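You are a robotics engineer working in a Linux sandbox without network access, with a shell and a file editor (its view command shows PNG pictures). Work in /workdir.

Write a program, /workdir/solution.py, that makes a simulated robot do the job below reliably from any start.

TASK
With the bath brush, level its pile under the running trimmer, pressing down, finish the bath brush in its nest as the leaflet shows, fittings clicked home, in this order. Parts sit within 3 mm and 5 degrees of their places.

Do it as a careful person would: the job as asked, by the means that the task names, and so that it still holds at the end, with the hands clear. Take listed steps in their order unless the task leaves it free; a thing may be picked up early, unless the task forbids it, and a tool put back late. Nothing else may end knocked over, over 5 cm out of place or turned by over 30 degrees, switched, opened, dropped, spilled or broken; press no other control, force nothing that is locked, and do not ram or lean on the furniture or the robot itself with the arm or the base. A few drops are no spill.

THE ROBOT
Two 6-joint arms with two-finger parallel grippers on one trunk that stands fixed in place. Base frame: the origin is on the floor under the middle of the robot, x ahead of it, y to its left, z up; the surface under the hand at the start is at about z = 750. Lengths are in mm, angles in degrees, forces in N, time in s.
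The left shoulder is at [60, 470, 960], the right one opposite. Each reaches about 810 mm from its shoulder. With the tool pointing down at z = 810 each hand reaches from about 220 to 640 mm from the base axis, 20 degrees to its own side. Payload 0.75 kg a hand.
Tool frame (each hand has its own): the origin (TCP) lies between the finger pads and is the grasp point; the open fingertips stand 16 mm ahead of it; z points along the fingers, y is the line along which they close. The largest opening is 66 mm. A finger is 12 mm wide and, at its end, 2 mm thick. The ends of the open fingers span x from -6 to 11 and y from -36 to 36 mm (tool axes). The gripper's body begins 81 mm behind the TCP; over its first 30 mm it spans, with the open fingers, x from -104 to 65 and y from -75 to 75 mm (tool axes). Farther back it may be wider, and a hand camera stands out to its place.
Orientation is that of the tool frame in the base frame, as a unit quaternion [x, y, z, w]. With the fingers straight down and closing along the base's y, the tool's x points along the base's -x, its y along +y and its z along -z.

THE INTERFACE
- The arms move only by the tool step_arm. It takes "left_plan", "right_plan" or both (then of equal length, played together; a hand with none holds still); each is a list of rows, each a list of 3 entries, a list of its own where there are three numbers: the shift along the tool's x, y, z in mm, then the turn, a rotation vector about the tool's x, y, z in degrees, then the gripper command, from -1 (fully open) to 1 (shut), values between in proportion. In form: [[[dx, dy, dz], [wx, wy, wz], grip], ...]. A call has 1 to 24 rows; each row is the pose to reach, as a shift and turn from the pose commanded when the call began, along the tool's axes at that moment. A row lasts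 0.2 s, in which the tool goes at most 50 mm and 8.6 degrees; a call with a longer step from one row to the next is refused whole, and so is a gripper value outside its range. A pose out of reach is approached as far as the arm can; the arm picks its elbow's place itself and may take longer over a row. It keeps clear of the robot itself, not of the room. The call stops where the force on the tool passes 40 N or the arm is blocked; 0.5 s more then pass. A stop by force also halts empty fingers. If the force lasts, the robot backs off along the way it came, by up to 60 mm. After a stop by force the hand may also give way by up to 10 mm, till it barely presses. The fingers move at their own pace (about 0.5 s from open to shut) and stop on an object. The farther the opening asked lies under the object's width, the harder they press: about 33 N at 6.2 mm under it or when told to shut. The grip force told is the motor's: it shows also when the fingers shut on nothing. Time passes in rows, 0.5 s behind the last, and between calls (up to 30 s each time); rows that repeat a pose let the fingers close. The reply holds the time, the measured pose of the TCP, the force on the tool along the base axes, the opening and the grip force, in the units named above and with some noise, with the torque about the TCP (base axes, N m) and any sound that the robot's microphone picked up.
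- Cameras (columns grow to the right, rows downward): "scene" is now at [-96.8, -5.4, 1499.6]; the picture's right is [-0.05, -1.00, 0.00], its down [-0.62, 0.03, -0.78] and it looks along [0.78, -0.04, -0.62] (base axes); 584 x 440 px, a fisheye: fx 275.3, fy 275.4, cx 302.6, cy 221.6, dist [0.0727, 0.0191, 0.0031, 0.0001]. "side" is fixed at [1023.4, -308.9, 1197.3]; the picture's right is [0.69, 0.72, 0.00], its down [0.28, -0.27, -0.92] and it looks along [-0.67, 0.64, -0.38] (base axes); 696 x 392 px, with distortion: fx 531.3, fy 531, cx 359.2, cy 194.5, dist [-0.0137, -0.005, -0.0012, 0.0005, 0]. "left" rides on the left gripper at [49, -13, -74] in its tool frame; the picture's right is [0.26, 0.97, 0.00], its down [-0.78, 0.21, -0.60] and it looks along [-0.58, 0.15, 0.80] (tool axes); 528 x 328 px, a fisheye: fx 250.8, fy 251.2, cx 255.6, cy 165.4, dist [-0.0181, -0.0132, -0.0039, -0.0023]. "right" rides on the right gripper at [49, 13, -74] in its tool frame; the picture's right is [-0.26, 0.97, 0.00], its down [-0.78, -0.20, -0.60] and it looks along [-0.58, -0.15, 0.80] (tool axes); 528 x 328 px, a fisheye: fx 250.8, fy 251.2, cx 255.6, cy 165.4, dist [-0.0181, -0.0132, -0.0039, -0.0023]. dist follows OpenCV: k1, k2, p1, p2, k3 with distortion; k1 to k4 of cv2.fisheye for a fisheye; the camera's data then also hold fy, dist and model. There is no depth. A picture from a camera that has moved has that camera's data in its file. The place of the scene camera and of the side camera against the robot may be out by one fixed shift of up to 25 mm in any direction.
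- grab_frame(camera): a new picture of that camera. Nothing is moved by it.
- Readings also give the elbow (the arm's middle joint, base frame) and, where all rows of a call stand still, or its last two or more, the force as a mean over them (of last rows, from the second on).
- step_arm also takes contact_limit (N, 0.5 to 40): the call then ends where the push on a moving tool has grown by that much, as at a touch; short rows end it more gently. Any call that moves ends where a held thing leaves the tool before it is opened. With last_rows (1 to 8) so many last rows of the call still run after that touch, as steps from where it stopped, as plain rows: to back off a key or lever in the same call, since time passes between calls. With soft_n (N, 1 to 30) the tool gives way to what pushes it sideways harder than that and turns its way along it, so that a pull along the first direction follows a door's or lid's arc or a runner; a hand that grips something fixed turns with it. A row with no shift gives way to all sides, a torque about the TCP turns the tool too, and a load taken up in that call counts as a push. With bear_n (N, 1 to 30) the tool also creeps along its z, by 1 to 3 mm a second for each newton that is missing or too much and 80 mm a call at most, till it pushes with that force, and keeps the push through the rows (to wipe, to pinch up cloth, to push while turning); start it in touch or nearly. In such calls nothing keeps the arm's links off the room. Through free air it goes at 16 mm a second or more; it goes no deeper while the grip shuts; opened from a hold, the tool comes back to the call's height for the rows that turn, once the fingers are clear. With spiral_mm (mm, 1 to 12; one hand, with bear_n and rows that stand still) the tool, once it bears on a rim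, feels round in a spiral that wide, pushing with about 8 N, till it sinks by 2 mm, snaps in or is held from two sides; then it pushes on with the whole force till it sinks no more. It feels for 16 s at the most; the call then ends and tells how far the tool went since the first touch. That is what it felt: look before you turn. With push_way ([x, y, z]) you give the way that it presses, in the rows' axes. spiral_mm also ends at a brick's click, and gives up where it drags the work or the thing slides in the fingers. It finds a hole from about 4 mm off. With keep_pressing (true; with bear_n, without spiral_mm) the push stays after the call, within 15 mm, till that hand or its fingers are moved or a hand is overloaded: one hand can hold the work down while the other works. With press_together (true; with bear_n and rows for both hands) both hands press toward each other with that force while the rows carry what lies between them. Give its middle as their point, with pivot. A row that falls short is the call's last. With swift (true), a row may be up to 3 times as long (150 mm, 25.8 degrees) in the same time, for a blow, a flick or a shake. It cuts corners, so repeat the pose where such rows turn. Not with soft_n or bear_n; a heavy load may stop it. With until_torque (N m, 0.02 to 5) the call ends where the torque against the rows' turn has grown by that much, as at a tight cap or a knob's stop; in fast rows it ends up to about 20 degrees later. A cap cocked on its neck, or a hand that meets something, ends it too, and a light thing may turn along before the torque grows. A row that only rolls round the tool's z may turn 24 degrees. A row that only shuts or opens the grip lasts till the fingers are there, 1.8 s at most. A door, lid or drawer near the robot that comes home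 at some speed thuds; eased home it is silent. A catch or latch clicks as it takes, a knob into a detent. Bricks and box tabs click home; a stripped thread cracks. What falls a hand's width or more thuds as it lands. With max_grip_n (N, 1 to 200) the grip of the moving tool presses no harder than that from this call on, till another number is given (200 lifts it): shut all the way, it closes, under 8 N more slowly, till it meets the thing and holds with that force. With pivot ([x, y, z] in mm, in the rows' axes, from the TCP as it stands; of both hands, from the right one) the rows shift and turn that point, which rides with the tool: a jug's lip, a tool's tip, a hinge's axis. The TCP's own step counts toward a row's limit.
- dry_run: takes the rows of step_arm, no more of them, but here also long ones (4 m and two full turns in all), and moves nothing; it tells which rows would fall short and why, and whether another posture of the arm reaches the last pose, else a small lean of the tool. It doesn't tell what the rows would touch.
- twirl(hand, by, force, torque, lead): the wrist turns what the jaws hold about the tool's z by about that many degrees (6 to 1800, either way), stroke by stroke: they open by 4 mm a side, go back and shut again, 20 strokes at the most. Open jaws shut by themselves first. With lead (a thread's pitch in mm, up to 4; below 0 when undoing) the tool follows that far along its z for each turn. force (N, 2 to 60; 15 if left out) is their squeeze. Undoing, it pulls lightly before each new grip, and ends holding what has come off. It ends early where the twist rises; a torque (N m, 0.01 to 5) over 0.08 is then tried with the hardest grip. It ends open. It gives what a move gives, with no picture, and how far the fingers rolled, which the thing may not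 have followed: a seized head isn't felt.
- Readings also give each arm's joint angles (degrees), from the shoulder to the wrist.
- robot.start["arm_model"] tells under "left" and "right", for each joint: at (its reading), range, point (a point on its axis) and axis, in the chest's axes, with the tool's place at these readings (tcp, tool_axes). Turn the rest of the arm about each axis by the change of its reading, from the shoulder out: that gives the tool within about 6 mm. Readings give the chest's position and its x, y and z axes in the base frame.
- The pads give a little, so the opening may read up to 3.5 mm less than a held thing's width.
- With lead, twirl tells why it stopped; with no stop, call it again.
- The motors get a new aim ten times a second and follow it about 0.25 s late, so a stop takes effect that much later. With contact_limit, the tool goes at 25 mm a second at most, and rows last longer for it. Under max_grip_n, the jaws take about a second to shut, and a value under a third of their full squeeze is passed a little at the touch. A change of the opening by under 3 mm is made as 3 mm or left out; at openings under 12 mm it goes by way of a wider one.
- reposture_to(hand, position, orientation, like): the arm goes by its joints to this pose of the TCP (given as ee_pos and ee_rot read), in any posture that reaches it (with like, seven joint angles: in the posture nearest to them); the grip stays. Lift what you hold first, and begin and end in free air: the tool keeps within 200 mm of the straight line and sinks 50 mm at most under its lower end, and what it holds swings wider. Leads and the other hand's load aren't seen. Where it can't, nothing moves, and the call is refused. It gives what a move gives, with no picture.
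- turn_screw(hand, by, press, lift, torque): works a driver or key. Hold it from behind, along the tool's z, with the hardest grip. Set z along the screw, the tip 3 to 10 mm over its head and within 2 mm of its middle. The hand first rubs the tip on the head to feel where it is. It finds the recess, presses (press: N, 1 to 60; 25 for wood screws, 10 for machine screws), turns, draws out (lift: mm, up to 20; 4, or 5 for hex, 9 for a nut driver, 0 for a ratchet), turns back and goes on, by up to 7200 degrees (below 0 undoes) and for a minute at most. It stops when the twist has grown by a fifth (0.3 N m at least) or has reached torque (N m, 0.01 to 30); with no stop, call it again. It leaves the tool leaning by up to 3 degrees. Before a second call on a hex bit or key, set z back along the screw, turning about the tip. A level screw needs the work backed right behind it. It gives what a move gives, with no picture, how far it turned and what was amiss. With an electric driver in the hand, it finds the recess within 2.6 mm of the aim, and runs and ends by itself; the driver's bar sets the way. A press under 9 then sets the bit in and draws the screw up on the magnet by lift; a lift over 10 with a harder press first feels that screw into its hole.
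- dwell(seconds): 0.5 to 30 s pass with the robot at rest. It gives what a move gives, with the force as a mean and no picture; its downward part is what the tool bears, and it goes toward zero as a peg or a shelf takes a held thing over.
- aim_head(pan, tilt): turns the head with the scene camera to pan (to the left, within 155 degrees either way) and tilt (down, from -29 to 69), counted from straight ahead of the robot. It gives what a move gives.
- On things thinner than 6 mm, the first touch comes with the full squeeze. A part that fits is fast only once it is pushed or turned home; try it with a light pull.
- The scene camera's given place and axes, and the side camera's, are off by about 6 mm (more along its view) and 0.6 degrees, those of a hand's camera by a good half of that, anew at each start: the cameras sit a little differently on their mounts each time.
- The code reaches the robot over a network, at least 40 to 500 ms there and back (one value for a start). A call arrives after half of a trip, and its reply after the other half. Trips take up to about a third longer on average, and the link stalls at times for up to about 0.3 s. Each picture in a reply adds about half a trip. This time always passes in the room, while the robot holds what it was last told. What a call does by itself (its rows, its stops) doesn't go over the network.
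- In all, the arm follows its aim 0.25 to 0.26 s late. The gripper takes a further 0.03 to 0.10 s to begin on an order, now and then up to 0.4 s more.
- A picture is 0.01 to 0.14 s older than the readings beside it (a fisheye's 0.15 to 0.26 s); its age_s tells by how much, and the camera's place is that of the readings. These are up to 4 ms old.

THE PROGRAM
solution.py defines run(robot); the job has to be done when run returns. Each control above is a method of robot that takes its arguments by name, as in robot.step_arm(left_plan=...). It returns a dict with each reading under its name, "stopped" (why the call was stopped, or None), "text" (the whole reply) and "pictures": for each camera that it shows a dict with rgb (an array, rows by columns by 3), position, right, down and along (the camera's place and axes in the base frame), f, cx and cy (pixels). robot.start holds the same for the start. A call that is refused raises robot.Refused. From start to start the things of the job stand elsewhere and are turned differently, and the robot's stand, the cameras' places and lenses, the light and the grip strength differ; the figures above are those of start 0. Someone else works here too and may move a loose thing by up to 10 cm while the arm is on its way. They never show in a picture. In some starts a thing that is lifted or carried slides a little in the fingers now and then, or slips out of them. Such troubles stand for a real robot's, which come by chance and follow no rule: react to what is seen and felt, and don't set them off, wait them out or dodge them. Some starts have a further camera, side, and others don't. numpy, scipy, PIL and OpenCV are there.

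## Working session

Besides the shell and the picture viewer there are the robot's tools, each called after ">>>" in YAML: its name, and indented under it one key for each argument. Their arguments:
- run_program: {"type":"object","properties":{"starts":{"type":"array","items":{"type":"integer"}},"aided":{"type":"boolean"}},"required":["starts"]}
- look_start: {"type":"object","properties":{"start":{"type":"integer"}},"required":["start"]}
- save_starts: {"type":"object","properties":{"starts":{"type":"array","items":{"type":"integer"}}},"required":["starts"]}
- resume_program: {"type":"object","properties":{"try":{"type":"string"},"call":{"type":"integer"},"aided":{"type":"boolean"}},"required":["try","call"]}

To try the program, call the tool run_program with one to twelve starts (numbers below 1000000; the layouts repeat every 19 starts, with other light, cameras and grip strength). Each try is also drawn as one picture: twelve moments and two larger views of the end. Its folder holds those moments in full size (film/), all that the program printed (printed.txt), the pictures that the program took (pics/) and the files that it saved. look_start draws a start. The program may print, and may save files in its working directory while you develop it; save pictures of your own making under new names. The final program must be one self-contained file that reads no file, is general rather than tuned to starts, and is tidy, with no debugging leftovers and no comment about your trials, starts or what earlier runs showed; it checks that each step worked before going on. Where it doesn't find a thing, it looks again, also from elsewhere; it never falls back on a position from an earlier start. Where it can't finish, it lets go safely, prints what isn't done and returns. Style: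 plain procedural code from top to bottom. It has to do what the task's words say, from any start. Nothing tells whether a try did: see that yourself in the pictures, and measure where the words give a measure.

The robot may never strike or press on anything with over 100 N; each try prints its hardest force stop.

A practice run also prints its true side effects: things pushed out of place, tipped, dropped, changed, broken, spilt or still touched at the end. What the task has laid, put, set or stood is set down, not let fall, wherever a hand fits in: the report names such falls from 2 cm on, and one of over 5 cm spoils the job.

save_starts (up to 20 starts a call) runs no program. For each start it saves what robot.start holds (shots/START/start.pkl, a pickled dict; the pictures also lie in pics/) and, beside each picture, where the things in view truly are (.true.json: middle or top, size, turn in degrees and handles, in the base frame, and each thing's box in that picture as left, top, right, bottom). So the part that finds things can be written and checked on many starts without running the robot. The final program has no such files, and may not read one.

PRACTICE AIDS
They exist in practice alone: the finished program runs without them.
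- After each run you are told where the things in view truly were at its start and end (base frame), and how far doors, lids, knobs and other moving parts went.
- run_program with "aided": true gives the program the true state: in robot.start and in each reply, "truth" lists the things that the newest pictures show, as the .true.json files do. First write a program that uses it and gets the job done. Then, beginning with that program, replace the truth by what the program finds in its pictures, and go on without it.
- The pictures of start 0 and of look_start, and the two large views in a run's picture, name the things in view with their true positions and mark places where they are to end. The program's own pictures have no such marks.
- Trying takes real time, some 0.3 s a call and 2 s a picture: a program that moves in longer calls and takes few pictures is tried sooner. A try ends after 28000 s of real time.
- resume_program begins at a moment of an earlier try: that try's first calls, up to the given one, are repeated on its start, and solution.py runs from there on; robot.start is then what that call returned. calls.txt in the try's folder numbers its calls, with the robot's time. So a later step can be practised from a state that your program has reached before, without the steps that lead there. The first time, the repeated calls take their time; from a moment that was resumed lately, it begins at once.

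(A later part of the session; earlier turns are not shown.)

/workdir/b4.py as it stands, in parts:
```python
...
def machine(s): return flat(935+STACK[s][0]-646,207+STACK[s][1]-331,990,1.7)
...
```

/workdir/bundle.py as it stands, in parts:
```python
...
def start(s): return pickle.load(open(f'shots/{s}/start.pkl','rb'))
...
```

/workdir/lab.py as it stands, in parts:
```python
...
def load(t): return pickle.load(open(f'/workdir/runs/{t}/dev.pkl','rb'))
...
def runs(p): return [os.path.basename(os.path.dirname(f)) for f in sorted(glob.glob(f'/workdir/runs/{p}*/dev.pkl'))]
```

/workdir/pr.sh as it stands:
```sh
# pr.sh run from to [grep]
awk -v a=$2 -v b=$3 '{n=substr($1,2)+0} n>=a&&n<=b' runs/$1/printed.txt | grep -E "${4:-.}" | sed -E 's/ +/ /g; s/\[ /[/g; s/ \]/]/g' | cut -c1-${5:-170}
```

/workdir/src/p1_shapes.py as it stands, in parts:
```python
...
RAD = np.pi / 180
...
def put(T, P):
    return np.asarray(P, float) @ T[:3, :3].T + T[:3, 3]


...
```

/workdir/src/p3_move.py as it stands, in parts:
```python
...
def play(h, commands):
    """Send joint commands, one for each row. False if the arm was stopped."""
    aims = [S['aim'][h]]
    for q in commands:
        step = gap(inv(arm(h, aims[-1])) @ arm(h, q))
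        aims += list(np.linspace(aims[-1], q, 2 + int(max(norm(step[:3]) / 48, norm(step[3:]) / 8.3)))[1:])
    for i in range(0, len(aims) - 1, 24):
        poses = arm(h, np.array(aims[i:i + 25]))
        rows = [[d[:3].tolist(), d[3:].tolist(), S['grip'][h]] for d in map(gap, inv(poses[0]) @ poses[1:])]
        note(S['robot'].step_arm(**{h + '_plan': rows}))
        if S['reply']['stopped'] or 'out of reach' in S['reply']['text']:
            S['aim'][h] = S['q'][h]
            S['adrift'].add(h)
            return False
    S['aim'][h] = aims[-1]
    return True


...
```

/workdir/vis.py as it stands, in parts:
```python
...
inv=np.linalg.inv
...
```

```bash
cd /workdir; cat wad.py; cat w3.py; for s in 228 234 235 240 233 236 237 238 239 242; do echo == $s; grep -E "> slide|TEXT" runs/043_start$s/printed.txt | sed -E 's/ +/ /g; s/\[ /[/g; s/ \]/]/g' | head -4| cut -c1-170; done
```

```text
exec(open('lab.py').read())
for run in sys.argv[1:]:
    d=load(run); print(run)
    c=next(np.array(t['centre'][:2]) for e in d['log'] if e[1]!='drive' for t in e[3].get('truth',[]) if t['name']=='sanding drum')
    last=None
    for e in d['log']:
        if e[1]!='drive':
            r=e[3]; B=[t for t in r.get('truth',[]) if t['name']=='bath brush']
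            if not B or B[0]['centre'][2]<1000: continue
            B=B[0]; hd=np.array(B['centre'][:2])-c-77*np.array([np.cos(B['yaw']*RAD),np.sin(B['yaw']*RAD)])
            w=sorted(tuple((np.array(t['centre'])-[*c,990]).astype(int).tolist()) for t in r['truth'] if 'wad' in t['name'] and t['centre'][2]>950)
            if w!=last: print(' ',e[0],hd.round(),w)
            last=w
import numpy as np,sys
from numpy.linalg import norm
np.set_printoptions(precision=0,suppress=True,linewidth=200)
TABLE=np.array([[-231.8,-107],[-245.8,35.5],[-135.6,132.2],[146,133.7],[143,-83]])
E=np.roll(TABLE,-1,0)-TABLE; N=E[:,::-1]*(1,-1)/norm(E,axis=1)[:,None]
back=lambda W:(((W[...,None,:]-TABLE)*N).sum(-1)).min(-1)
rng=np.random.default_rng(0); K=60
err0=rng.normal(size=(K,2))*(3,5); err1=err0+rng.normal(size=(K,2))*(2,4); kap=rng.uniform(.15,.5,K); dr=rng.normal(size=K)*2
sh=np.array([[-865,290],[-810,490],[-760,340]])[np.arange(K)%3]
def sim(path):
    path=np.array(path,float); W=np.tile([[-148,31.],[-37,31.]],(K,1,1))
    P=np.vstack([np.linspace(p,q,int(norm(q-p)/2.5)+2)[:-1] for p,q in zip(path,path[1:])]); ahead=np.zeros(K)
    for i,(p0,p1) in enumerate(zip(P,P[1:])):
        s=np.clip((p1[0]+110)/60,0,1); p=(p1+err0*(1-s)+err1*s)[:,None]; u=sh[:,None]-p; u/=norm(u,axis=2,keepdims=True)
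        t=np.clip(((W-p)*u).sum(2,keepdims=True),0,230); W0=W.copy()
        for c,r in ((p,66),(p+t*u,42)):
            d=norm(W-c,axis=2,keepdims=True); n=(W-c)/d; tt=n[...,::-1]*(-1,1); pen=np.maximum(r+dr[:,None,None]-d,0)
            W=W+n*pen+tt*np.clip(kap[:,None,None]*(tt@(p1-p0))[...,None],-.9*pen,.9*pen)
        if p1[0]>-30: ahead+=np.maximum((W-W0)[...,0],0).sum(1)
    return W,ahead
def cost(path):
    W,a=sim(path); return (np.maximum(25-back(W),0)**2).sum(1).mean()+(a**2).mean()/8+norm(np.diff(path,axis=0),axis=1).sum()/10
if len(sys.argv)>1:
    for a in sys.argv[1:]:
        W,ah=sim(eval(a)); print(round(cost(np.array(eval(a),float))),'A',W[:,0].mean(0),'B',W[:,1].mean(0),'margin',np.percentile(back(W),[0,5,50],axis=0).T.ravel(),'ahead',np.percentile(ah,[50,90,100]))
else:
    best=np.array([(-235,122),(-105,54),(-108,0),(-55,-20),(-20,-15),(10,0),(36,24)],float); c=cost(best)
    for k in range(1500):
        d=rng.normal(size=best.shape)*6*(rng.random(len(best))<.4)[:,None]; d[0]=d[-1]=0; d[1]*=.5; p=best+d; p[0]=p[1]+(-130,68)
        if back(p[1])<78 or p[1,1]>62: continue
        cc=cost(p)
        if cc<c: best,c=p,cc
    W,ah=sim(best); print(best.round().tolist(),c,'A',W[:,0].mean(0),'B',W[:,1].mean(0),'margin',np.percentile(back(W),[0,5,50],axis=0).T.ravel(),'ahead',np.percentile(ah,[50,90,100]))
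== 228
[77 119s] > slide [-60. -12.] [-58.6 -10.9 0.6 -0.7 0.1 159.6] [-11 2 0] TRUE [801 217 1014] yaw 162.0 tilt 0 est-true [0.4 1.9 -1.4]
[85 132s] > slide [37. 24.] [36.9 28.1 -5. 1.2 -0.8 164.2] [-21 6 8] TRUE [891 248 1013] yaw 163.0 tilt 0 est-true [2.9 6.2 -4.3]
[91 143s] > slide [-60. -12.] [-65.1 -16.4 -9.7 3.9 0.7 158.3] [9 -1 5] TRUE [795 211 1014] yaw 159.0 tilt 0 est-true [1.5 3.2 -7.5]
[92 146s] > slide [-108. -2.] [-109.8 -3.7 -7.9 2.7 0.7 157.9] [11 -2 -3] TRUE [749 223 1014] yaw 159.0 tilt 1 est-true [2.2 2.9 -6.7]
== 234
[75 114s] > slide [-60. -12.] [-58.2 -10.7 1.9 -1.2 -0.1 153.2] [-8 4 1] TRUE [807 124 1013] yaw 155.0 tilt 0 est-true [1.4 2.1 -0.1]
[83 128s] > slide [37. 40.] [36.1 42.8 -8. 1.4 -0.6 158.9] [5 -3 1] TRUE [883 149 1013] yaw 146.0 tilt 1 est-true [15.3 26.3 -7.2]
[89 139s] > slide [-60. -12.] [-63.8 -16.8 -0.4 -0.4 -0.2 152.7] [12 -6 -1] TRUE [792 101 1013] yaw 144.0 tilt 0 est-true [11.2 19. -1.5]
[90 142s] > slide [-108. -2.] [-109.3 -5.3 9.1 -1.9 0.3 151.9] [10 -6 -3] TRUE [747 113 1016] yaw 145.0 tilt 2 est-true [10.4 18. 3.3]
== 235
[77 125s] > slide [-60. -12.] [-57.5 -11. 5.4 -2. 0.6 151.] [-10 7 1] TRUE [808 78 1014] yaw 153.0 tilt 0 est-true [-6.4 4.9 1.9]
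[85 140s] > slide [37. 40.] [38.5 48.5 -15. 2.9 -1.1 157.1] [13 -8 2] TRUE [876 127 1013] yaw 154.0 tilt 0 est-true [17. 10.3 -12.5]
[92 152s] > slide [-60. -12.] [-62.4 -19.7 48.6 -15.1 5.7 148.2] [13 -6 -2] TRUE [787 81 1014] yaw 150.0 tilt 1 est-true [9. -3.4 30.8]
[93 156s] > slide [-108. -2.] [-109.3 -8.3 54.4 -16. 5.3 147.2] [11 -4 -5] TRUE [742 93 1017] yaw 150.0 tilt 0 est-true [7.3 -4.6 32.7]
== 240
[76 125s] > slide [-60. -12.] [-57.4 -8.1 1.2 -0.4 0.2 153.] [-10 5 0] TRUE [757 129 1014] yaw 154.0 tilt 0 est-true [-0.3 -1.7 -0.7]
[84 139s] > slide [37. 24.] [33. 19.6 -13.3 2.5 -0.4 157.] [-10 2 10] TRUE [825 145 1013] yaw 149.0 tilt 0 est-true [19.9 6.3 -11.2]
[91 150s] > slide [-60. -12.] [-64.6 -10.5 -31.3 10.8 -2.8 152.4] [10 -3 -2] TRUE [736 127 1013] yaw 151.0 tilt 0 est-true [17.1 -4.4 -21.3]
[92 154s] > slide [-108. -2.] [-109.1 0. -21.2 9.3 -2.4 151.5] [9 -4 -3] TRUE [693 140 1017] yaw 151.0 tilt 2 est-true [15.4 -6.5 -16.7]
== 233
[73 120s] TEXT the left wrist leant on something, up to 12 N
[74 122s] TEXT the left wrist leant on something, up to 12 N
[75 124s] TEXT the left wrist leant on something, up to 12 N
[76 125s] TEXT the left wrist leant on something, up to 7 N
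== 236
[76 148s] > slide [-60. -12.] [-59.7 -12.9 1.3 -0.8 -0.2 151.7] [-10 4 0] TRUE [756 125 1013] yaw 154.0 tilt 0 est-true [1.4 3.5 0.6]
[82 157s] TEXT stopped in row 6 (left hand): the force on the tool passed its limit at 40 N (the readings are from after the stop); the commanded pose is now the measured
[82 159s] > slide RAISED Trouble('the brush is held up on the trimmer')
== 237
[76 117s] > slide [-60. -12.] [-59.3 -12.7 1.1 -0.3 0. 153.6] [-6 3 0] TRUE [702 172 1014] yaw 155.0 tilt 1 est-true [-6.2 -1.8 -0.4]
[82 124s] TEXT stopped in row 7 (left hand): the held thing left the tool; the commanded pose is now the measured one
[82 126s] > slide RAISED Trouble('the brush is held up on the trimmer')
== 238
[79 136s] > slide [-60. -12.] [-59.5 -12.5 6. -1.9 -0.4 150.6] [-9 4 -1] TRUE [808 76 1015] yaw 152.0 tilt 1 est-true [-1.7 7.1 -1.3]
[85 146s] TEXT stopped in row 5 (left hand): the held thing left the tool; the commanded pose is now the measured one
[85 147s] > slide RAISED Trouble('the brush is held up on the trimmer')
== 239
[76 109s] > slide [-60. -12.] [-59. -13.6 3.3 -1.4 0.4 155.8] [-10 3 0] TRUE [803 168 1014] yaw 158.0 tilt 0 est-true [-9.1 5.8 0.7]
[81 114s] TEXT heard: thud | stopped in row 10 (left hand): the held thing left the tool; the commanded pose is now the measured one
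[81 117s] > slide RAISED Trouble('the brush is held up on the trimmer')
== 242
[77 115s] > slide [-60. -12.] [-59.2 -11.1 1.7 -0.3 1.4 149.6] [-10 6 -1] TRUE [758 80 1013] yaw 151.0 tilt 1 est-true [-8.4 2.4 -0.1]
[82 120s] TEXT stopped in row 9 (left hand): the force on the tool passed its limit at 40 N (the readings are from after the stop); the commanded pose is now the measured
[82 123s] > slide RAISED Trouble('the brush is held up on the trimmer')
```

View /workdir/runs/043_start231/film.png

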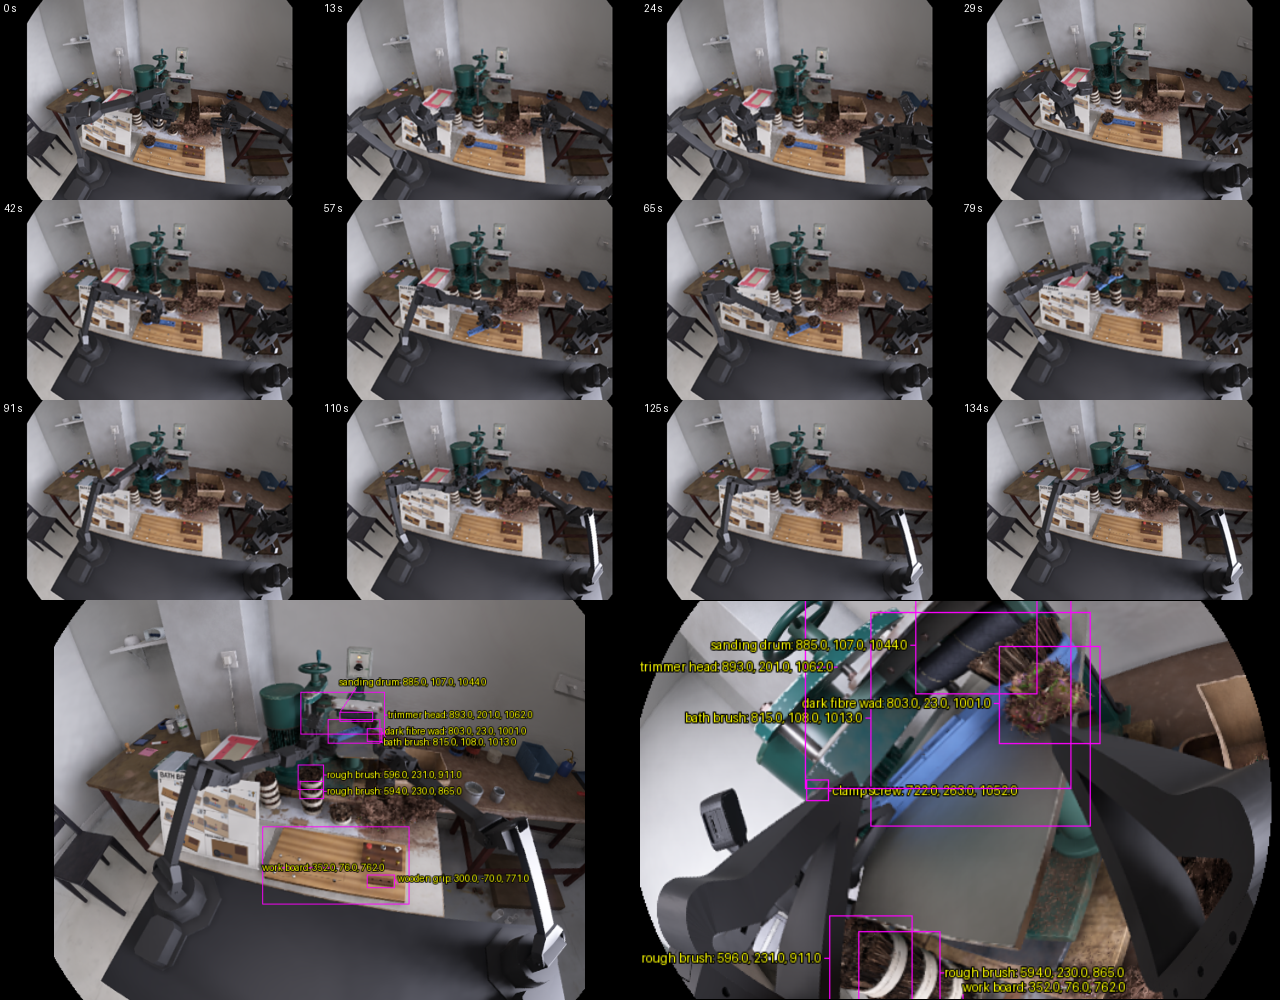

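```bash
cd /workdir; cat > wad.py <<'EOF'
exec(open('lab.py').read())
for run in sys.argv[1:]:
    d=load(run); print(run)
    c=next(np.array(t['centre'][:2]) for e in d['log'] if e[1]!='drive' for t in e[3].get('truth',[]) if t['name']=='sanding drum')
    last=None; push={e[0]:e[6] for e in d['log'] if e[1]=='drive' and len(e)>6}; k=0
    for e in d['log']:
        if e[1]=='step_arm':
            r=e[3]; B=[t for t in r.get('truth',[]) if t['name']=='bath brush']
            if not B or B[0]['centre'][2]<1000: continue
            B=B[0]; hd=np.array(B['centre'][:2])-c-77*np.array([np.cos(B['yaw']*RAD),np.sin(B['yaw']*RAD)])
            w=sorted(tuple((np.array(t['centre'])-[*c,990]).astype(int).tolist()+[t.get('tilt')]) for t in r['truth'] if 'wad' in t['name'] and t['centre'][2]>950)
            if hd[0]>-75 and k<int(os.environ.get('K',7)): k+=1; p=push.get(e[0]); print(re.sub(' +',' ',f"{e[0]} {r['clock']:.1f} {hd.round().astype(int)} z{B['centre'][2]-1013:.0f} y{B['yaw']:.0f} t{B.get('tilt')} w{r['left_width']} F{np.round(r['left_ft_force']).astype(int)} p{p is not None and round(-p[2],1)} {w}").replace(', ',','))
EOF
python wad.py 043_start{228,231,234,235,236,237,238,239,240,242}
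```

```text
043_start228
77 118.8 [-61 -14] z1 y162 t0 w33.7 F[-11 2 0] p0.5 [(-16,43,10,None)]
80 121.2 [-62 -12] z0 y162 t0 w33.7 F[6 0 4] p8.0 [(-16,43,10,None)]
81 124.0 [-30 -21] z0 y161 t0 w33.7 F[-8 2 10] p8.0 [(-14,45,10,None)]
82 126.7 [ -2 -19] z0 y161 t0 w33.7 F[-10 0 9] p8.0 [(-11,49,10,None)]
83 128.8 [17 4] z0 y162 t0 w33.7 F[-10 1 8] p8.0 [(-10,65,10,None)]
84 130.7 [30 18] z0 y163 t0 w33.7 F[-14 2 10] p8.0 [(-5,75,10,None),(9,-86,11,None)]
85 132.4 [30 18] z0 y163 t0 w33.7 F[-21 6 8] p8.0 [(-5,75,10,None),(9,-86,11,None)]
043_start231
76 119.7 [-60 -18] z0 y153 t0 w33.6 F[-9 2 0] p0.5 [(-83,-82,11,None),(9,-8,10,None)]
79 122.2 [-60 -17] z0 y153 t0 w33.6 F[ 3 -1 6] p3.9 [(-83,-82,11,None),(9,-8,10,None)]
80 124.9 [-32 -29] z0 y152 t0 w33.8 F[-9 2 4] p3.9 [(-82,-84,11,None)]
81 127.5 [-16 -35] z0 y148 t0 w34.8 F[-15 4 10] p8.0 [(-82,-84,11,None)]
82 129.6 [-14 -47] z0 y143 t0 w36.4 F[-15 0 7] p8.0 [(-82,-84,11,None),(45,-4,10,None)]
83 132.1 [-13 -50] z0 y139 t0 w37.8 F[-25 7 11] p8.0 [(-82,-84,11,None),(45,-4,10,None)]
84 134.2 [-12 -50] z0 y139 t1 w38.0 F[-24 9 10] p8.0 [(-82,-84,11,None),(45,-4,10,None)]
043_start234
75 113.6 [-58 -16] z0 y155 t0 w33.5 F[-8 4 1] p0.5 [(-142,-72,11,None),(-28,88,10,None)]
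78 115.5 [-58 -16] z0 y155 t0 w33.5 F[ 5 -1 6] p3.1 [(-142,-72,11,None),(-28,88,10,None)]
79 118.6 [-30 -24] z0 y154 t0 w33.5 F[-10 4 3] p3.1 [(-142,-72,11,None),(-28,88,10,None)]
80 121.5 [-14 -37] z0 y147 t0 w34.5 F[-11 3 7] p8.0 [(-142,-72,11,None),(-28,88,10,None)]
81 123.6 [ -2 -22] z0 y145 t0 w35.2 F[-8 2 8] p8.0 [(-142,-72,11,None),(-28,88,10,None)]
82 125.7 [15 4] z0 y146 t0 w35.2 F[-10 2 8] p8.0 [(-142,-72,11,None),(-28,88,10,None)]
83 127.6 [12 -1] z0 y146 t1 w35.2 F[ 5 -3 1] p8.0 [(-142,-72,11,None),(-28,88,10,None)]
043_start235
77 125.0 [-58 -13] z1 y153 t0 w33.5 F[-10 7 1] p0.5 [(-17,38,10,None),(3,-35,11,None)]
80 127.6 [-58 -13] z0 y153 t0 w33.5 F[ 1 -1 5] p2.7 [(-17,39,10,None),(3,-35,11,None)]
81 130.8 [-31 -24] z0 y151 t0 w33.5 F[-11 7 3] p2.7 [(-14,42,10,None)]
82 133.7 [-13 -12] z0 y150 t0 w34.3 F[-6 3 8] p8.0 [(-9,54,10,None)]
83 135.9 [-4 10] z0 y151 t0 w34.3 F[-8 3 8] p8.0 [(-8,76,10,None)]
84 138.1 [12 37] z0 y154 t0 w34.0 F[-9 4 8] p8.0 [(-7,99,10,None)]
85 140.4 [10 37] z0 y154 t0 w34.0 F[13 -8 2] p8.0 [(-7,99,10,None)]
043_start236
76 147.9 [-60 -16] z0 y154 t0 w33.8 F[-10 4 0] p0.5 [(-96,-78,11,None),(-27,40,10,None)]
79 151.4 [-61 -15] z0 y154 t0 w33.8 F[ 8 -5 -1] p3.9 [(-96,-78,11,None),(-27,41,10,None)]
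80 154.4 [-33 -28] z0 y152 t0 w33.8 F[-9 3 3] p3.9 [(-96,-78,11,None),(-27,41,10,None)]
81 157.2 [-16 -18] z0 y151 t0 w34.5 F[-8 1 7] p8.0 [(-96,-78,11,None),(-26,49,10,None)]
82 159.3 [-15 -10] z0 y149 t1 w35.2 F[ 2 0 -1] p8.0 [(-96,-78,11,None),(-25,57,10,None)]
043_start237
76 116.9 [-63 -18] z1 y155 t1 w33.2 F[-6 3 0] p0.5 [(-86,-82,11,None),(-26,37,10,None)]
79 118.9 [-64 -18] z0 y155 t0 w33.2 F[ 4 -2 5] p3.2 [(-86,-82,11,None),(-26,37,10,None)]
80 121.4 [-35 -29] z0 y154 t0 w33.2 F[-8 3 4] p3.2 [(-86,-85,11,None),(-25,39,10,None)]
81 123.7 [-16 -42] z0 y150 t0 w33.6 F[-16 4 10] p8.0 [(-86,-85,11,None),(-24,42,10,None)]
82 126.1 [-15 -62] z0 y133 t0 w0.0 F[0 1 0] p8.0 [(-86,-85,11,None),(-24,42,10,None)]
043_start238
79 135.9 [-59 -16] z2 y152 t1 w33.3 F[-9 4 -1] p0.5 [(-40,57,10,None)]
82 139.0 [-59 -15] z0 y152 t0 w33.3 F[0 1 5] p2.8 [(-40,57,10,None)]
83 142.2 [-31 -25] z0 y150 t0 w33.6 F[-11 5 2] p2.8 [(-40,57,10,None)]
84 145.5 [-14 -35] z0 y146 t0 w33.9 F[-15 8 8] p8.0 [(-40,57,10,None)]
85 147.3 [-15 -50] z0 y131 t0 w0.0 F[ 14 -10 1] p8.0 [(-40,57,10,None)]
043_start239
76 108.9 [-61 -18] z1 y158 t0 w33.4 F[-10 3 0] p0.5 [(-53,-83,11,None),(-19,37,10,None)]
79 111.1 [-61 -17] z0 y158 t0 w33.4 F[-1 0 7] p3.7 [(-53,-83,11,None),(-19,38,10,None)]
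80 114.0 [-32 -28] z0 y156 t0 w33.4 F[-9 2 4] p3.7 [(-50,-94,11,None),(-16,41,10,None)]
81 117.2 [-20 -71] z0 y138 t0 w0.0 F[-2 0 1] p8.0 [(-14,44,10,None)]
043_start240
76 125.0 [-59 -12] z1 y154 t0 w33.8 F[-10 5 0] p0.5 [(-169,-37,11,None),(8,-7,10,None)]
79 127.6 [-60 -13] z0 y154 t0 w33.8 F[ 9 -4 0] p4.0 [(-169,-37,11,None),(8,-7,10,None)]
80 130.4 [-32 -26] z0 y152 t0 w33.8 F[-9 3 4] p4.0 [(-169,-37,11,None)]
81 133.0 [-17 -31] z0 y146 t0 w35.3 F[-9 1 6] p8.0 [(-169,-37,11,None)]
82 135.5 [ -4 -19] z0 y146 t0 w36.1 F[-6 0 8] p8.0 [(-169,-37,11,None)]
83 137.4 [ 4 -4] z0 y148 t0 w35.7 F[-12 2 8] p8.0 [(-169,-37,11,None),(60,2,10,None)]
84 139.1 [ 6 -2] z0 y149 t0 w35.7 F[-10 2 10] p8.0 [(-169,-37,11,None),(61,0,10,None)]
043_start242
77 115.0 [-60 -14] z0 y151 t1 w33.8 F[-10 6 -1] p0.5 [(-19,77,10,None),(-5,21,11,None)]
80 117.4 [-61 -15] z0 y150 t0 w33.8 F[ 8 -5 2] p7.3 [(-19,77,10,None),(-5,21,11,None)]
81 120.2 [-31 -24] z0 y150 t0 w33.8 F[-8 4 6] p7.3 [(-19,77,10,None),(7,28,11,None)]
82 122.7 [-14 -22] z0 y147 t0 w34.5 F[10 -3 0] p8.0 [(-19,77,10,None),(14,36,11,None)]
```

```bash
cd /workdir; ls runs/043_start236/film runs/043_start236/pics | head -60 | tr '\n' ' '; cat pile.py; for s in 228 234 235 240; do bash pr.sh 043_start$s 70 100 "look r" 60; done
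```

```text
runs/043_start236/film: 00_0s.png 01_12s.png 02_26s.png 03_36s.png 04_50s.png 05_62s.png 06_85s.png 07_98s.png 08_114s.png 09_130s.png 10_144s.png 11_159s.png  runs/043_start236/pics: 000_left.json 000_left.png 000_right.json 000_right.png 000_scene.json 000_scene.png 000_side.json 000_side.png 002_left.json 002_left.png 005_left.json 005_left.png 007_left.json 007_left.png 010_left.json 010_left.png 012_left.json 012_left.png 015_right.json 015_right.png 017_right.json 017_right.png 020_right.json 020_right.png 022_right.json 022_right.png 025_right.json 025_right.png 027_scene.json 027_scene.png 028_left.json 028_left.png 029_right.json 029_right.png 032_left.json 032_left.png 034_left.json 034_left.png 038_left.json 038_left.png 041_left.json 041_left.png 045_left.json 045_left.png 048_left.json """pile.py run calls... : upright zoom on the brush's head"""
exec(open('lab.py').read())
from PIL import Image
ims=[]
for a in sys.argv[1:]:
    if '_' in a: d=load(a); continue
    n=int(a); state(d,n if n in d['states'] else n-1); p=dict(d['pics'][n]); p['dist']=[float(k) for k in p['dist']]
    cam=[e[2]['camera'] for e in d['log'] if e[0]==n and e[1]=='grab_frame'][0]+' camera'
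    C=world(cam); c=put(world('brush'),(0,0,25)); w=c-C[:3,3]; w/=norm(w); r=np.cross(w,(0,0,1)); r/=norm(r); u=np.cross(r,w)
    x,y=np.meshgrid(np.linspace(-75,75,480),np.linspace(55,-55,352))
    uv=project(p,put(inv(C),c+x[...,None]*r+y[...,None]*u))
    im=cv2.remap(np.array(p['rgb']),np.float32(uv),None,cv2.INTER_CUBIC); im=(255*(im/255.)**0.65).astype(np.uint8)
    cv2.putText(im,str(n),(5,20),0,.7,(255,255,0),2); ims.append(im)
while len(ims)%3: ims.append(ims[0]*0)
Image.fromarray(np.vstack([np.hstack(ims[i:i+3]) for i in range(0,len(ims),3)])).save('/tmp/m.jpg',quality=90)
[74 111s] look r r-0.66 r+0.79 bd0.13 bh0.39 tr0.19 
[78 119s] look r r-0.65 r+0.76 bd0.14 bh0.19 tr0.23 
[87 132s] look r r-0.70 r+0.77 bd0.09 bh0.38 tr0.26 
[93 146s] look r r-0.71 r+0.77 bd0.13 bh0.24 tr0.23 
[97 151s] look r r-0.68 r+0.79 bd0.13 bh0.29 tr0.22 
[72 106s] look r l-0.80 l+0.50 r-1.00 r+0.61 bh0.48 tr0.41 l
[76 114s] look r l-0.43 l+0.50 r-1.00 r+0.57 bh0.30 tr0.44 l
[85 128s] look r l-0.62 r-1.00 r+0.58 bh0.36 tr0.45 lt0.40 
[91 142s] look r l-0.82 l+0.25 r-1.00 r+0.54 bh0.25 tr0.46 l
[96 148s] look r l-0.92 l+0.25 r-1.00 r+0.54 bh0.47 tr0.45 l
[74 116s] look r l-0.80 l+0.25 r-0.80 r+0.69 bh0.71 tr0.56 
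[78 125s] look r l-0.79 l+0.75 r-0.77 r+0.66 bh0.35 tr0.55 
[88 140s] look r l-0.50 l+0.12 r-0.77 r+0.66 bh0.05 tr0.53 
[94 156s] look r l-1.00 r-0.73 r+0.66 bh0.08 tr0.56 
[98 161s] look r l-0.86 r-0.73 r+0.66 bh0.06 tr0.54 
[73 117s] look r r-0.53 r+0.28 bh0.12 tr0.55 
[77 125s] look r r-0.39 r+0.31 bh0.37 tr0.51 
[87 139s] look r l-0.38 r-0.39 r+0.26 bh0.05 tr0.49 
[93 154s] look r r-0.49 r+0.23 bh0.26 tr0.53 
[98 160s] look r r-0.53 r+0.24 tr0.53 
```

```bash
cd /workdir; sed -i 's/np.linspace(-75,75,480),np.linspace(55,-55,352)/np.linspace(-110,110,480),np.linspace(66,-66,288)/' pile.py; python pile.py 043_start228 78 87 97 043_start234 76 85 96 043_start235 78 88 98 043_start240 77 87 98
```

```text
(no output)
```

View /tmp/m.jpg

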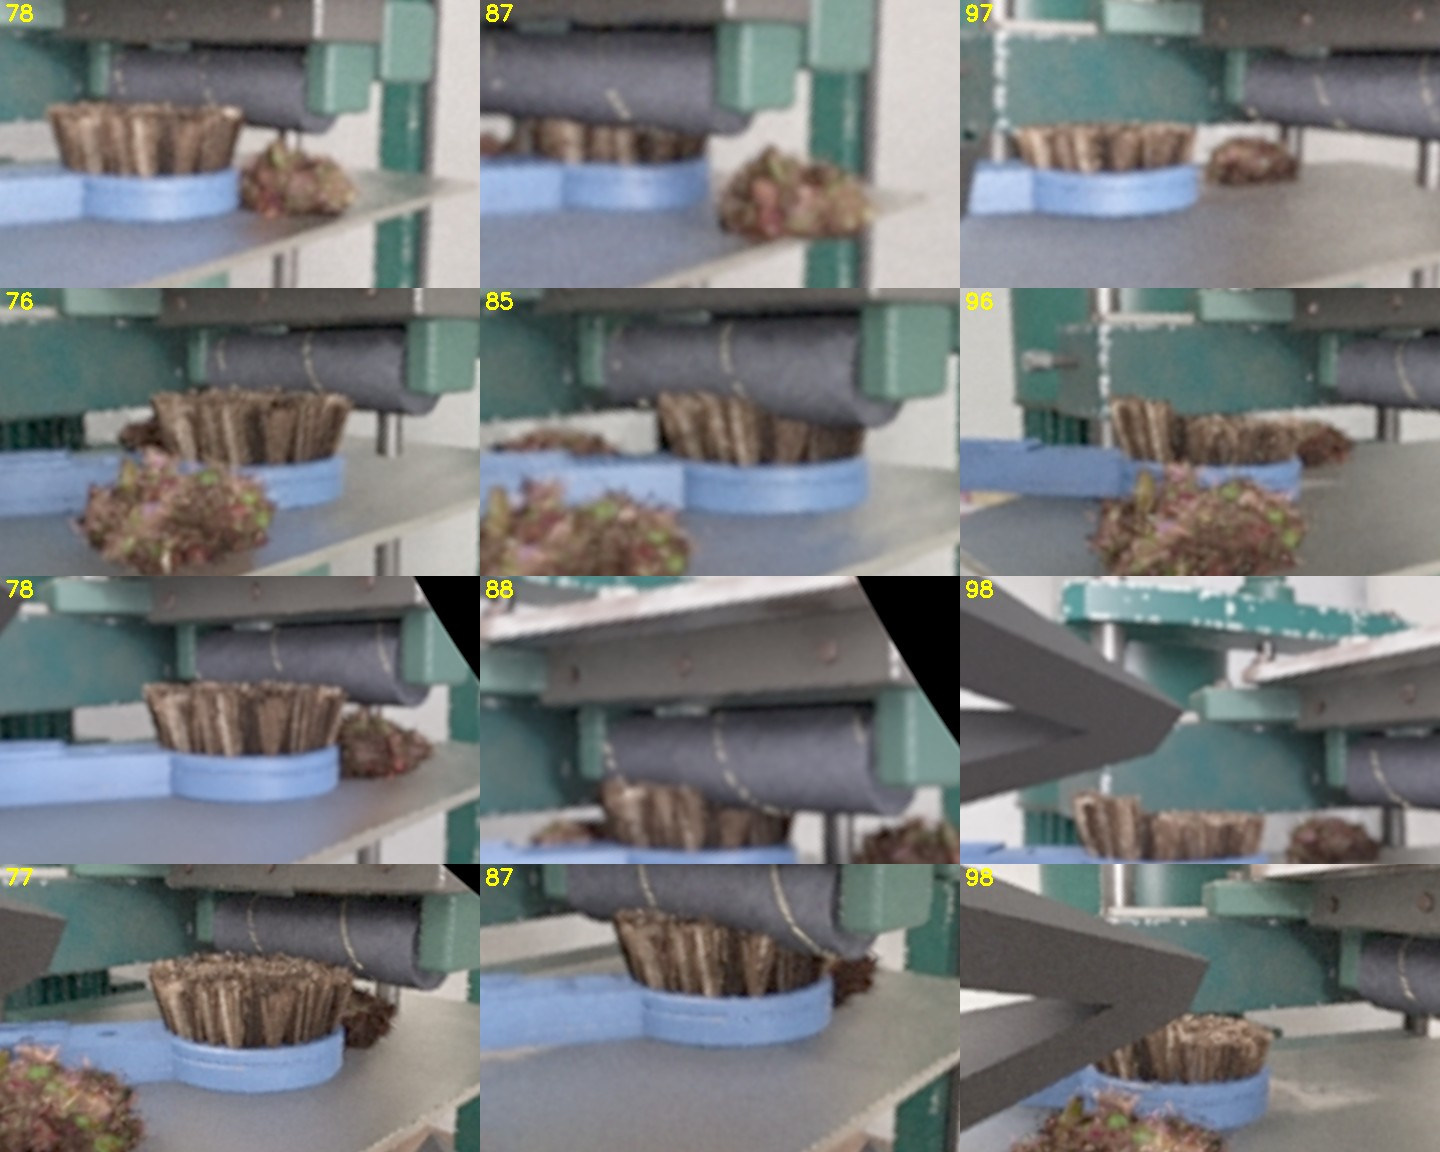

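```bash
cd /workdir; K=14 python wad.py 038_start9 038_start2 | sed 's/,None//g'; K=44 python wad.py 035_start2 | sed 's/,None//g'; cat x8.py | head -50
```

```text
038_start9
035_start2
86 135.8 [-21 -16] z0 y151 t0 w33.4 F[ 9 -4 13] p12 [(-39,72,10)]
87 138.4 [-15 -23] z0 y150 t0 w33.4 F[-8 4 12] p12 [(-39,72,10)]
88 140.5 [-11 -26] z0 y150 t0 w33.4 F[-8 3 13] p12 [(-39,72,10)]
89 142.6 [-11 -41] z0 y147 t0 w33.4 F[-8 3 13] p12 [(-39,72,10)]
90 145.0 [ -7 -44] z0 y147 t0 w33.8 F[-9 3 13] p12 [(-39,72,10)]
91 147.3 [ -1 -44] z0 y148 t0 w33.8 F[-7 4 13] p12 [(-39,72,10)]
92 150.1 [ 3 -41] z0 y149 t0 w33.8 F[-11 4 11] p12 [(-39,72,10)]
def trial(robot):
    look('left')
    for name in list(LAID_OUT)[1:]:
        fit_part(name)
    for h in HANDS: rest(h)Traceback (most recent call last):
  File "/workdir/wad.py", line 4, in <module>
    c=next(np.array(t['centre'][:2]) for e in d['log'] if e[1]!='drive' for t in e[3].get('truth',[]) if t['name']=='sanding drum')
StopIteration
```

```bash
cd /workdir; ls runs | tr '\n' ' '; for r in 037_start9 036_start2 034_start2 033_start2 032_start2; do K=22 python wad.py $r 2>/dev/null | sed 's/,None//g' | cut -c1-100; done
```

```text
002_start1 003_start0 004_start9 005_start9 006_start9 007_start9 008_start9 009_start9 010_start0 011_start0 011_start15 012_start0 013_start0 014_start0 015_start0 016_start10 016_start11 016_start12 016_start13 016_start15 016_start17 016_start2 016_start3 016_start4 016_start5 016_start6 016_start8 017_start10 017_start100 017_start101 017_start102 017_start103 017_start104 017_start105 017_start106 017_start107 017_start108 017_start109 017_start4 018_start9 019_start9 020_start0 020_start2 020_start5 020_start9 021_start2 022_start2 023_start2 024_start2 025_start2 026_start2 027_start2 028_start2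 029_start2 030_start2 031_start2 032_start2 033_start2 034_start2 035_start2 036_start2 037_start9 038_start2 038_start9 039_start200 039_start201 039_start202 039_start203 039_start204 039_start205 039_start207 039_start208 039_start209 040_start209 041_start203 041_start208 041_start209 042_start201 042_start202 042_start203 042_start204 042_start208 042_start209 043_start228 043_start231 043_start233 043_start234 043_start235 043_start236 043_start237 043_start238 043_start239 043_start240 043_start242 043_start245 037_start9
036_start2
86 135.8 [-20 -18] z0 y151 t0 w33.4 F[ 9 -5 6] p6 [(-39,72,10)]
87 137.5 [-34 -10] z0 y151 t0 w33.4 F[ 9 -6 5] p6 [(-39,72,10)]
88 140.1 [-10 -40] z0 y149 t0 w33.8 F[-10 6 6] p6 [(-39,72,10)]
89 141.6 [ -9 -45] z0 y148 t0 w33.8 F[-12 4 5] p6 [(-39,72,10)]
034_start2
144 284.7 [-71 8] z0 y152 t0 w33.4 F[10 -5 -2] p1 [(-39,72,10)]
033_start2
86 135.0 [-16 -21] z0 y151 t0 w42.6 F[ 7 -2 0] pFalse [(-39,72,10)]
87 136.5 [-16 -21] z0 y151 t0 w42.6 F[ 9 -4 -1] pFalse [(-39,72,10)]
88 138.2 [-16 -21] z0 y151 t0 w42.6 F[ 6 -4 -2] pFalse [(-39,72,10)]
89 139.6 [-21 -28] z1 y149 t0 w33.4 F[2 0 1] pFalse [(-39,72,10)]
90 143.7 [-20 -24] z0 y150 t0 w33.4 F[1 0 0] p5 [(-39,72,10)]
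91 149.3 [ -6 -43] z0 y148 t0 w33.8 F[-10 5 4] pFalse [(-39,72,10)]
92 150.2 [ -5 -43] z0 y148 t0 w33.8 F[-11 6 6] p5 [(-39,72,10)]
93 155.8 [-24 -23] z0 y150 t0 w33.8 F[12 -6 4] pFalse [(-39,72,10)]
94 157.1 [-25 -22] z0 y150 t0 w33.8 F[10 -5 4] p5 [(-39,72,10)]
95 162.6 [ 1 -31] z0 y151 t0 w33.4 F[-12 5 4] pFalse [(-39,72,10)]
96 163.9 [ 1 -32] z0 y151 t0 w33.4 F[-12 4 5] p5 [(-39,72,10)]
97 169.5 [-23 -20] z0 y151 t0 w33.4 F[11 -6 4] pFalse [(-39,72,10)]
98 170.8 [-24 -19] z0 y151 t0 w33.4 F[11 -8 5] p5 [(-39,72,10)]
99 172.2 [-24 -19] z0 y151 t0 w41.4 F[-3 2 -1] pFalse [(-39,72,10)]
100 174.5 [-24 -19] z0 y151 t0 w41.4 F[10 -4 -3] pFalse [(-39,72,10)]
101 176.4 [-24 -19] z0 y151 t0 w41.4 F[ 0 -2 -5] pFalse [(-39,72,10)]
102 177.7 [-23 -19] z0 y150 t0 w33.4 F[0 0 0] pFalse [(-39,72,10)]
103 179.5 [-25 -17] z0 y151 t0 w33.4 F[-3 2 8] p12 [(-39,72,10)]
104 185.0 [ 2 -31] z0 y151 t0 w33.4 F[-9 3 13] pFalse [(-39,72,10)]
105 186.8 [ 6 -33] z0 y151 t0 w33.4 F[-8 5 13] p12 [(-39,72,10)]
106 192.3 [-18 -17] z0 y152 t0 w33.4 F[ 8 -5 11] pFalse [(-39,72,10)]
107 193.4 [-18 -17] z0 y152 t0 w33.4 F[ 8 -5 12] p12 [(-39,72,10)]
032_start2
```

```bash
cd /workdir; cat > wad2.py <<'EOF'
exec(open('lab.py').read())
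from b4 import machine
out={}
for run in runs('043'):
    d=load(run); M=inv(machine(int(run.split('start')[1])%19)); rows=[]; last=None
    for e in d['log']:
        if e[1]=='step_arm':
            r=e[3]; B=[t for t in r.get('truth',[]) if t['name']=='bath brush']
            if not B or B[0]['centre'][2]<1000: continue
            B=B[0]; hd=put(M,np.array(B['centre'])-77*np.array([np.cos(B['yaw']*RAD),np.sin(B['yaw']*RAD),0]))-(0,0,23)
            W={('A' if t['centre'][2]>1000.5 else 'B'):(put(M,t['centre'])[:2].round().astype(int).tolist(),t) for t in r['truth'] if 'wad' in t['name'] and t['centre'][2]>950}
            if hd[0]>-50: break
            if last is None and run.endswith('228'): print([w[1] for w in W.values()])
            if last is None or norm(hd-last)>8: rows.append((hd.round().astype(int).tolist(),{k:v[0] for k,v in sorted(W.items())})); last=hd
    print(run[-3:],re.sub("[ ']",'',' '.join(f'{a}{b}' for a,b in rows[1:])).replace('}','} '))
EOF
python wad2.py
```

```text
[]
228 [-245,88,3]{} [-183,67,2]{} [-116,45,1]{A:[-51,-41],B:[-15,43]} [-109,39,0]{} [-110,-7,0]{} [-61,-12,1]{B:[-15,43]} 
231 [-236,106,4]{A:[-133,27]} [-177,78,3]{A:[-133,27]} [-114,46,2]{A:[-97,-16],B:[-39,-11]} [-109,37,0]{A:[-93,-26],B:[-34,-14]} [-110,-7,0]{A:[-92,-69],B:[-34,-14]} [-61,-16,0]{A:[-85,-80],B:[9,-8]} 
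233 [-229,114,1]{} [-174,79,1]{A:[-117,46]} [-112,44,1]{A:[-53,15]} [-108,-3,0]{A:[-41,6],B:[-24,-43]} [-60,-14,0]{A:[1,12],B:[1,-50]} 
234 [-237,101,2]{A:[-165,39]} [-177,75,2]{A:[-149,16]} [-114,46,1]{A:[-131,-16],B:[-25,89]} [-108,34,0]{A:[-132,-27]} [-111,-9,0]{A:[-143,-67]} [-59,-14,0]{A:[-144,-68],B:[-25,89]} 
235 [-262,126,16]{} [-235,109,4]{A:[-140,48]} [-178,78,2]{A:[-125,39]} [-113,47,1]{A:[-66,2],B:[-17,38]} [-107,37,0]{A:[-60,-7]} [-109,-6,1]{A:[-47,-27]} [-59,-12,1]{A:[2,-36],B:[-16,37]} 
236 [-236,106,3]{A:[-153,37]} [-177,78,1]{A:[-139,24]} [-114,46,1]{A:[-105,-19],B:[-26,41]} [-108,37,0]{A:[-104,-28]} [-110,-5,0]{A:[-101,-70]} [-60,-14,0]{A:[-98,-75],B:[-26,41]} 
237 [-242,102,6]{A:[-148,31]} [-182,76,4]{A:[-140,24]} [-119,48,2]{A:[-105,-18],B:[-36,32]} [-112,34,1]{A:[-102,-32],B:[-36,32]} [-113,-8,1]{A:[-94,-72],B:[-36,32]} [-64,-16,1]{A:[-88,-79],B:[-25,38]} 
238 [-260,126,9]{} [-233,109,0]{} [-175,79,1]{A:[-120,45]} [-114,46,1]{A:[-59,12],B:[-39,57]} [-108,34,1]{A:[-51,5]} [-110,-7,1]{A:[-44,-3],B:[-38,57]} [-59,-15,2]{B:[-38,57]} 
239 [-242,98,2]{} [-182,74,1]{A:[-131,29]} [-114,48,1]{A:[-88,-12],B:[-22,38]} [-108,37,0]{A:[-84,-24]} [-109,-5,0]{A:[-75,-60]} [-61,-16,1]{A:[-55,-81],B:[-18,38]} 
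240 [-235,105,1]{A:[-165,24]} [-175,79,1]{A:[-161,16]} [-112,47,1]{A:[-151,-9],B:[-19,-3]} [-108,40,0]{A:[-152,-9],B:[-19,-3]} [-110,-4,0]{A:[-169,-31],B:[-19,-3]} [-59,-10,1]{A:[-170,-32],B:[8,-7]} 
242 [-230,113,3]{} [-173,82,1]{A:[-111,49]} [-112,47,0]{A:[-53,18],B:[-17,78]} [-108,35,0]{A:[-48,12]} [-109,-6,0]{A:[-43,8],B:[-17,78]} [-60,-13,0]{A:[-4,21],B:[-17,78]} 
245 [-249,137,14]{} [-223,119,0]{} 
```

```bash
cd /workdir; python - <<'EOF'
import json
print({round(json.load(open(f'runs/043_start{s}/pics/000_scene.json'))['cx'],1):s for s in (228,234,236,237,239)})
import pickle
print({round(pickle.load(open(f'shots/{s}/start.pkl','rb'))['pictures']['scene']['cx'],1):s for s in (0,6,8,9,11)})
EOF
bash pr.sh 043_start245 50 80 . 150; bash pr.sh 043_start233 55 80 "TEXT|drive" 150
```

```text
{302.6: 239}
{302.6: 11}
[50 72s] look l l-0.75 l+0.38 bd0.91 bh0.68 held [129.5 -0.4 3.9 70.4 -0.8 164.]
[50 72s] > take left brush in hand [129.5 -0.4 3.9 70.4 -0.8 164.] w 34.0 TRUE [302 -158 789] yaw 79.0 tilt 0 est-true [1.8 4. 0.2]
[51 76s] drive l [310 -101 786] miss [-1.7 0.8 -4.1] F [3 -6 -7] w 33.8 q [54 48 77 68 36 -90]
[52 76s] look l l-0.88 l+0.38 bd0.88 bh0.69 held [129.5 -0.3 4.1 72.8 -0.7 163.3]
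[54 84s] drive l [519 207 1009] miss [0.4 1.5 -3.6] F [8 -4 -2] w 33.8 q [27 5 104 10 23 -4]
[55 84s] look l l-0.62 l+0.07 bh0.69 tr0.50 held [129.5 -0.2 4.1 73.3 -1.2 163.3]
[55 84s] > carry brush in hand [129.5 -0.2 4.1 73.3 -1.2 163.3] TRUE [565 175 1027] yaw 150.0 tilt 2 est-true [-0.2 5.8 -0.4]
[56 86s] drive l [545 189 993] miss [-0.3 -0.2 -3.1] F [-8 4 -4] w 33.8 q [27 11 98 12 21 -4]
[57 86s] look l l-0.70 l+0.02 bh0.64 tr0.45 held [129.5 -0.2 4.1 73.3 -1.3 163.3]
[57 86s] > aim brush [-228.3 119.2 0.4 -0.1 0. 148.5] TRUE [592 158 1013] yaw 150.0 tilt 1 est-true [-0.7 4.5 -1.]
[58 86s] TEXT stopped in row 5 (left hand): the force on the tool passed its limit at 40 N (the readings are from after the stop); the commanded pose 
[58 89s] drive l [567 198 964] miss [-35.2 41.2 -31.8] F [9 -5 -2] w 34.5 q [26 17 93 10 25 -1]
[59 89s] look l l-0.62 bh0.15 tr0.41 held [129.4 -0.2 4.3 73.9 -1.2 163.]
[60 89s] look l bh0.33 tr0.43 held [127.1 -0.4 -1.6 -82.3 -3.4 -159.7]
[61 92s] drive l [602 155 1010] miss [-2.1 -0.8 19.4] F [-8 7 -3] w 33.8 q [29 20 87 -3 16 10]
[62 92s] look l l-0.12 bh0.09 tr0.27 held [126.8 -0.3 -1.6 -82.2 -3.4 -159.9]
[63 92s] look l bh0.16 tr0.27 held [125.6 -1. -5.2 -79.5 0.4 -160.4]
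[63 92s] > aim brush [-175.9 85.8 34.4 -6.4 -2.6 148.4] TRUE [646 127 996] yaw 153.0 tilt 34 est-true [-3.5 2.9 44.9]
[64 97s] drive l [666 121 1008] miss [-0.5 0.8 22.2] F [-15 8 -5] w 33.8 q [28 36 61 6 28 3]
[65 97s] look l bh0.01 tr0.34 held [125.6 -1. -5.2 -79.4 0.5 -160.4]
[66 97s] look l l-0.81 l+0.42 bh0.03 tr0.44 held [131.8 -1.1 -8.9 -99.8 0.7 -148.2]
[67 102s] drive l [661 121 1012] miss [-0.3 -2.6 30.3] F [12 -4 -3] w 33.8 q [28 31 78 11 0 -1]
[68 102s] look l l-1.00 l+0.38 bh0.05 tr0.43 held [131.6 -1.1 -8.9 -99.6 0.5 -148.2]
[69 102s] look l l-1.00 l+0.32 bh0.05 tr0.43 held [148.6 -0.4 -13.5 -116. -1.5 -133.]
[69 102s] > aim brush [-102.1 33.4 6.6 14.1 -4.5 145.1] TRUE [701 96 987] yaw 149.0 tilt 45 est-true [25.1 -16.4 46.6]
[71 113s] drive l [647 133 996] miss [0.6 1.5 20.1] F [-12 8 -4] w 33.8 q [28 33 65 7 31 0] push [0. 0. -0.5]
[72 113s] look l l-1.00 l+0.39 bh0.09 tr0.46 held [135. -1.4 -9.8 -106.5 0.8 -143.5]
[73 113s] look l l-1.00 l+0.38 bh0.14 tr0.45 held [135.5 -1.3 -10.7 -104.9 -0.8 -142.3]
[74 115s] jaws (50,) {} 49.8 0.1 moved [0.7 -0.2 17.3]
[75 117s] drive l [645 135 1062] miss [-3.4 2.5 23.7] F [1 0 -5] w 49.8 q [28 29 62 7 34 0]
[77 118s] look l l-1.00 l+0.44 bh0.06 tr0.54 
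[77 118s] > let_go RAISED Lost('the brush is not where it was')
[77 118s] > set_down RAISED Lost('the brush is not where it was')
[56 98s] drive l [583 185 1000] miss [-0.2 -0.2 -0.7] F [-8 5 -3] w 33.6 q [30 16 94 -1 15 -1]
[58 101s] drive l [640 153 999] miss [0.8 -1.1 -0.5] F [-11 6 -2] w 33.6 q [30 29 74 -1 22 -1]
[60 106s] drive l [702 119 1000] miss [1. -1.7 0.4] F [-18 9 -4] w 33.6 q [30 47 42 -2 36 0]
[62 108s] drive l [702 122 1000] miss [1.8 0.9 0.8] F [15 -10 -2] w 33.6 q [30 47 42 -2 36 -1]
[64 110s] drive l [701 121 998] miss [0.6 -0.5 1.3] F [18 -10 0] w 33.6 q [30 46 44 -3 35 1] push [0. 0. -0.5]
[67 114s] drive l [700 121 1020] miss [-0.4 0.1 -3.4] F [-15 9 -4] w 49.6 q [30 46 39 -3 39 1]
[69 118s] drive l [654 147 1027] miss [0.7 0.1 0.8] F [0 -2 4] w 55.6 q [30 29 89 1 -23 -3]
[71 120s] drive l [653 144 1004] miss [-0.6 -1.5 -1.9] F [1 0 3] w 55.6 q [31 31 90 0 -27 -2]
[73 120s] TEXT the left wrist leant on something, up to 12 N
[73 122s] drive l [652 143 1004] miss [-1.3 -3.1 2.6] F [0 0 4] w 55.6 q [31 31 90 -1 -27 -1]
[74 122s] TEXT the left wrist leant on something, up to 12 N
[74 124s] drive l [653 145 1004] miss [-0.4 -1.4 2.5] F [-1 1 3] w 55.6 q [31 31 90 0 -27 -2]
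[75 124s] TEXT the left wrist leant on something, up to 12 N
[75 125s] drive l [653 144 1004] miss [-0.3 -1.4 2.6] F [-1 0 4] w 55.6 q [30 31 90 0 -27 -2]
[76 125s] TEXT the left wrist leant on something, up to 7 N
[78 132s] drive r [734 -137 1065] miss [-0. 0.2 0.1] F [-12 -5 -1] w 65.6 q [27 44 47 4 19 -101]
[80 134s] drive l [660 138 1004] miss [-0.2 -1.1 2.8] F [-9 5 2] w 33.4 q [30 33 88 -3 -26 0] push [0.2 -0.2 -0.5]
```

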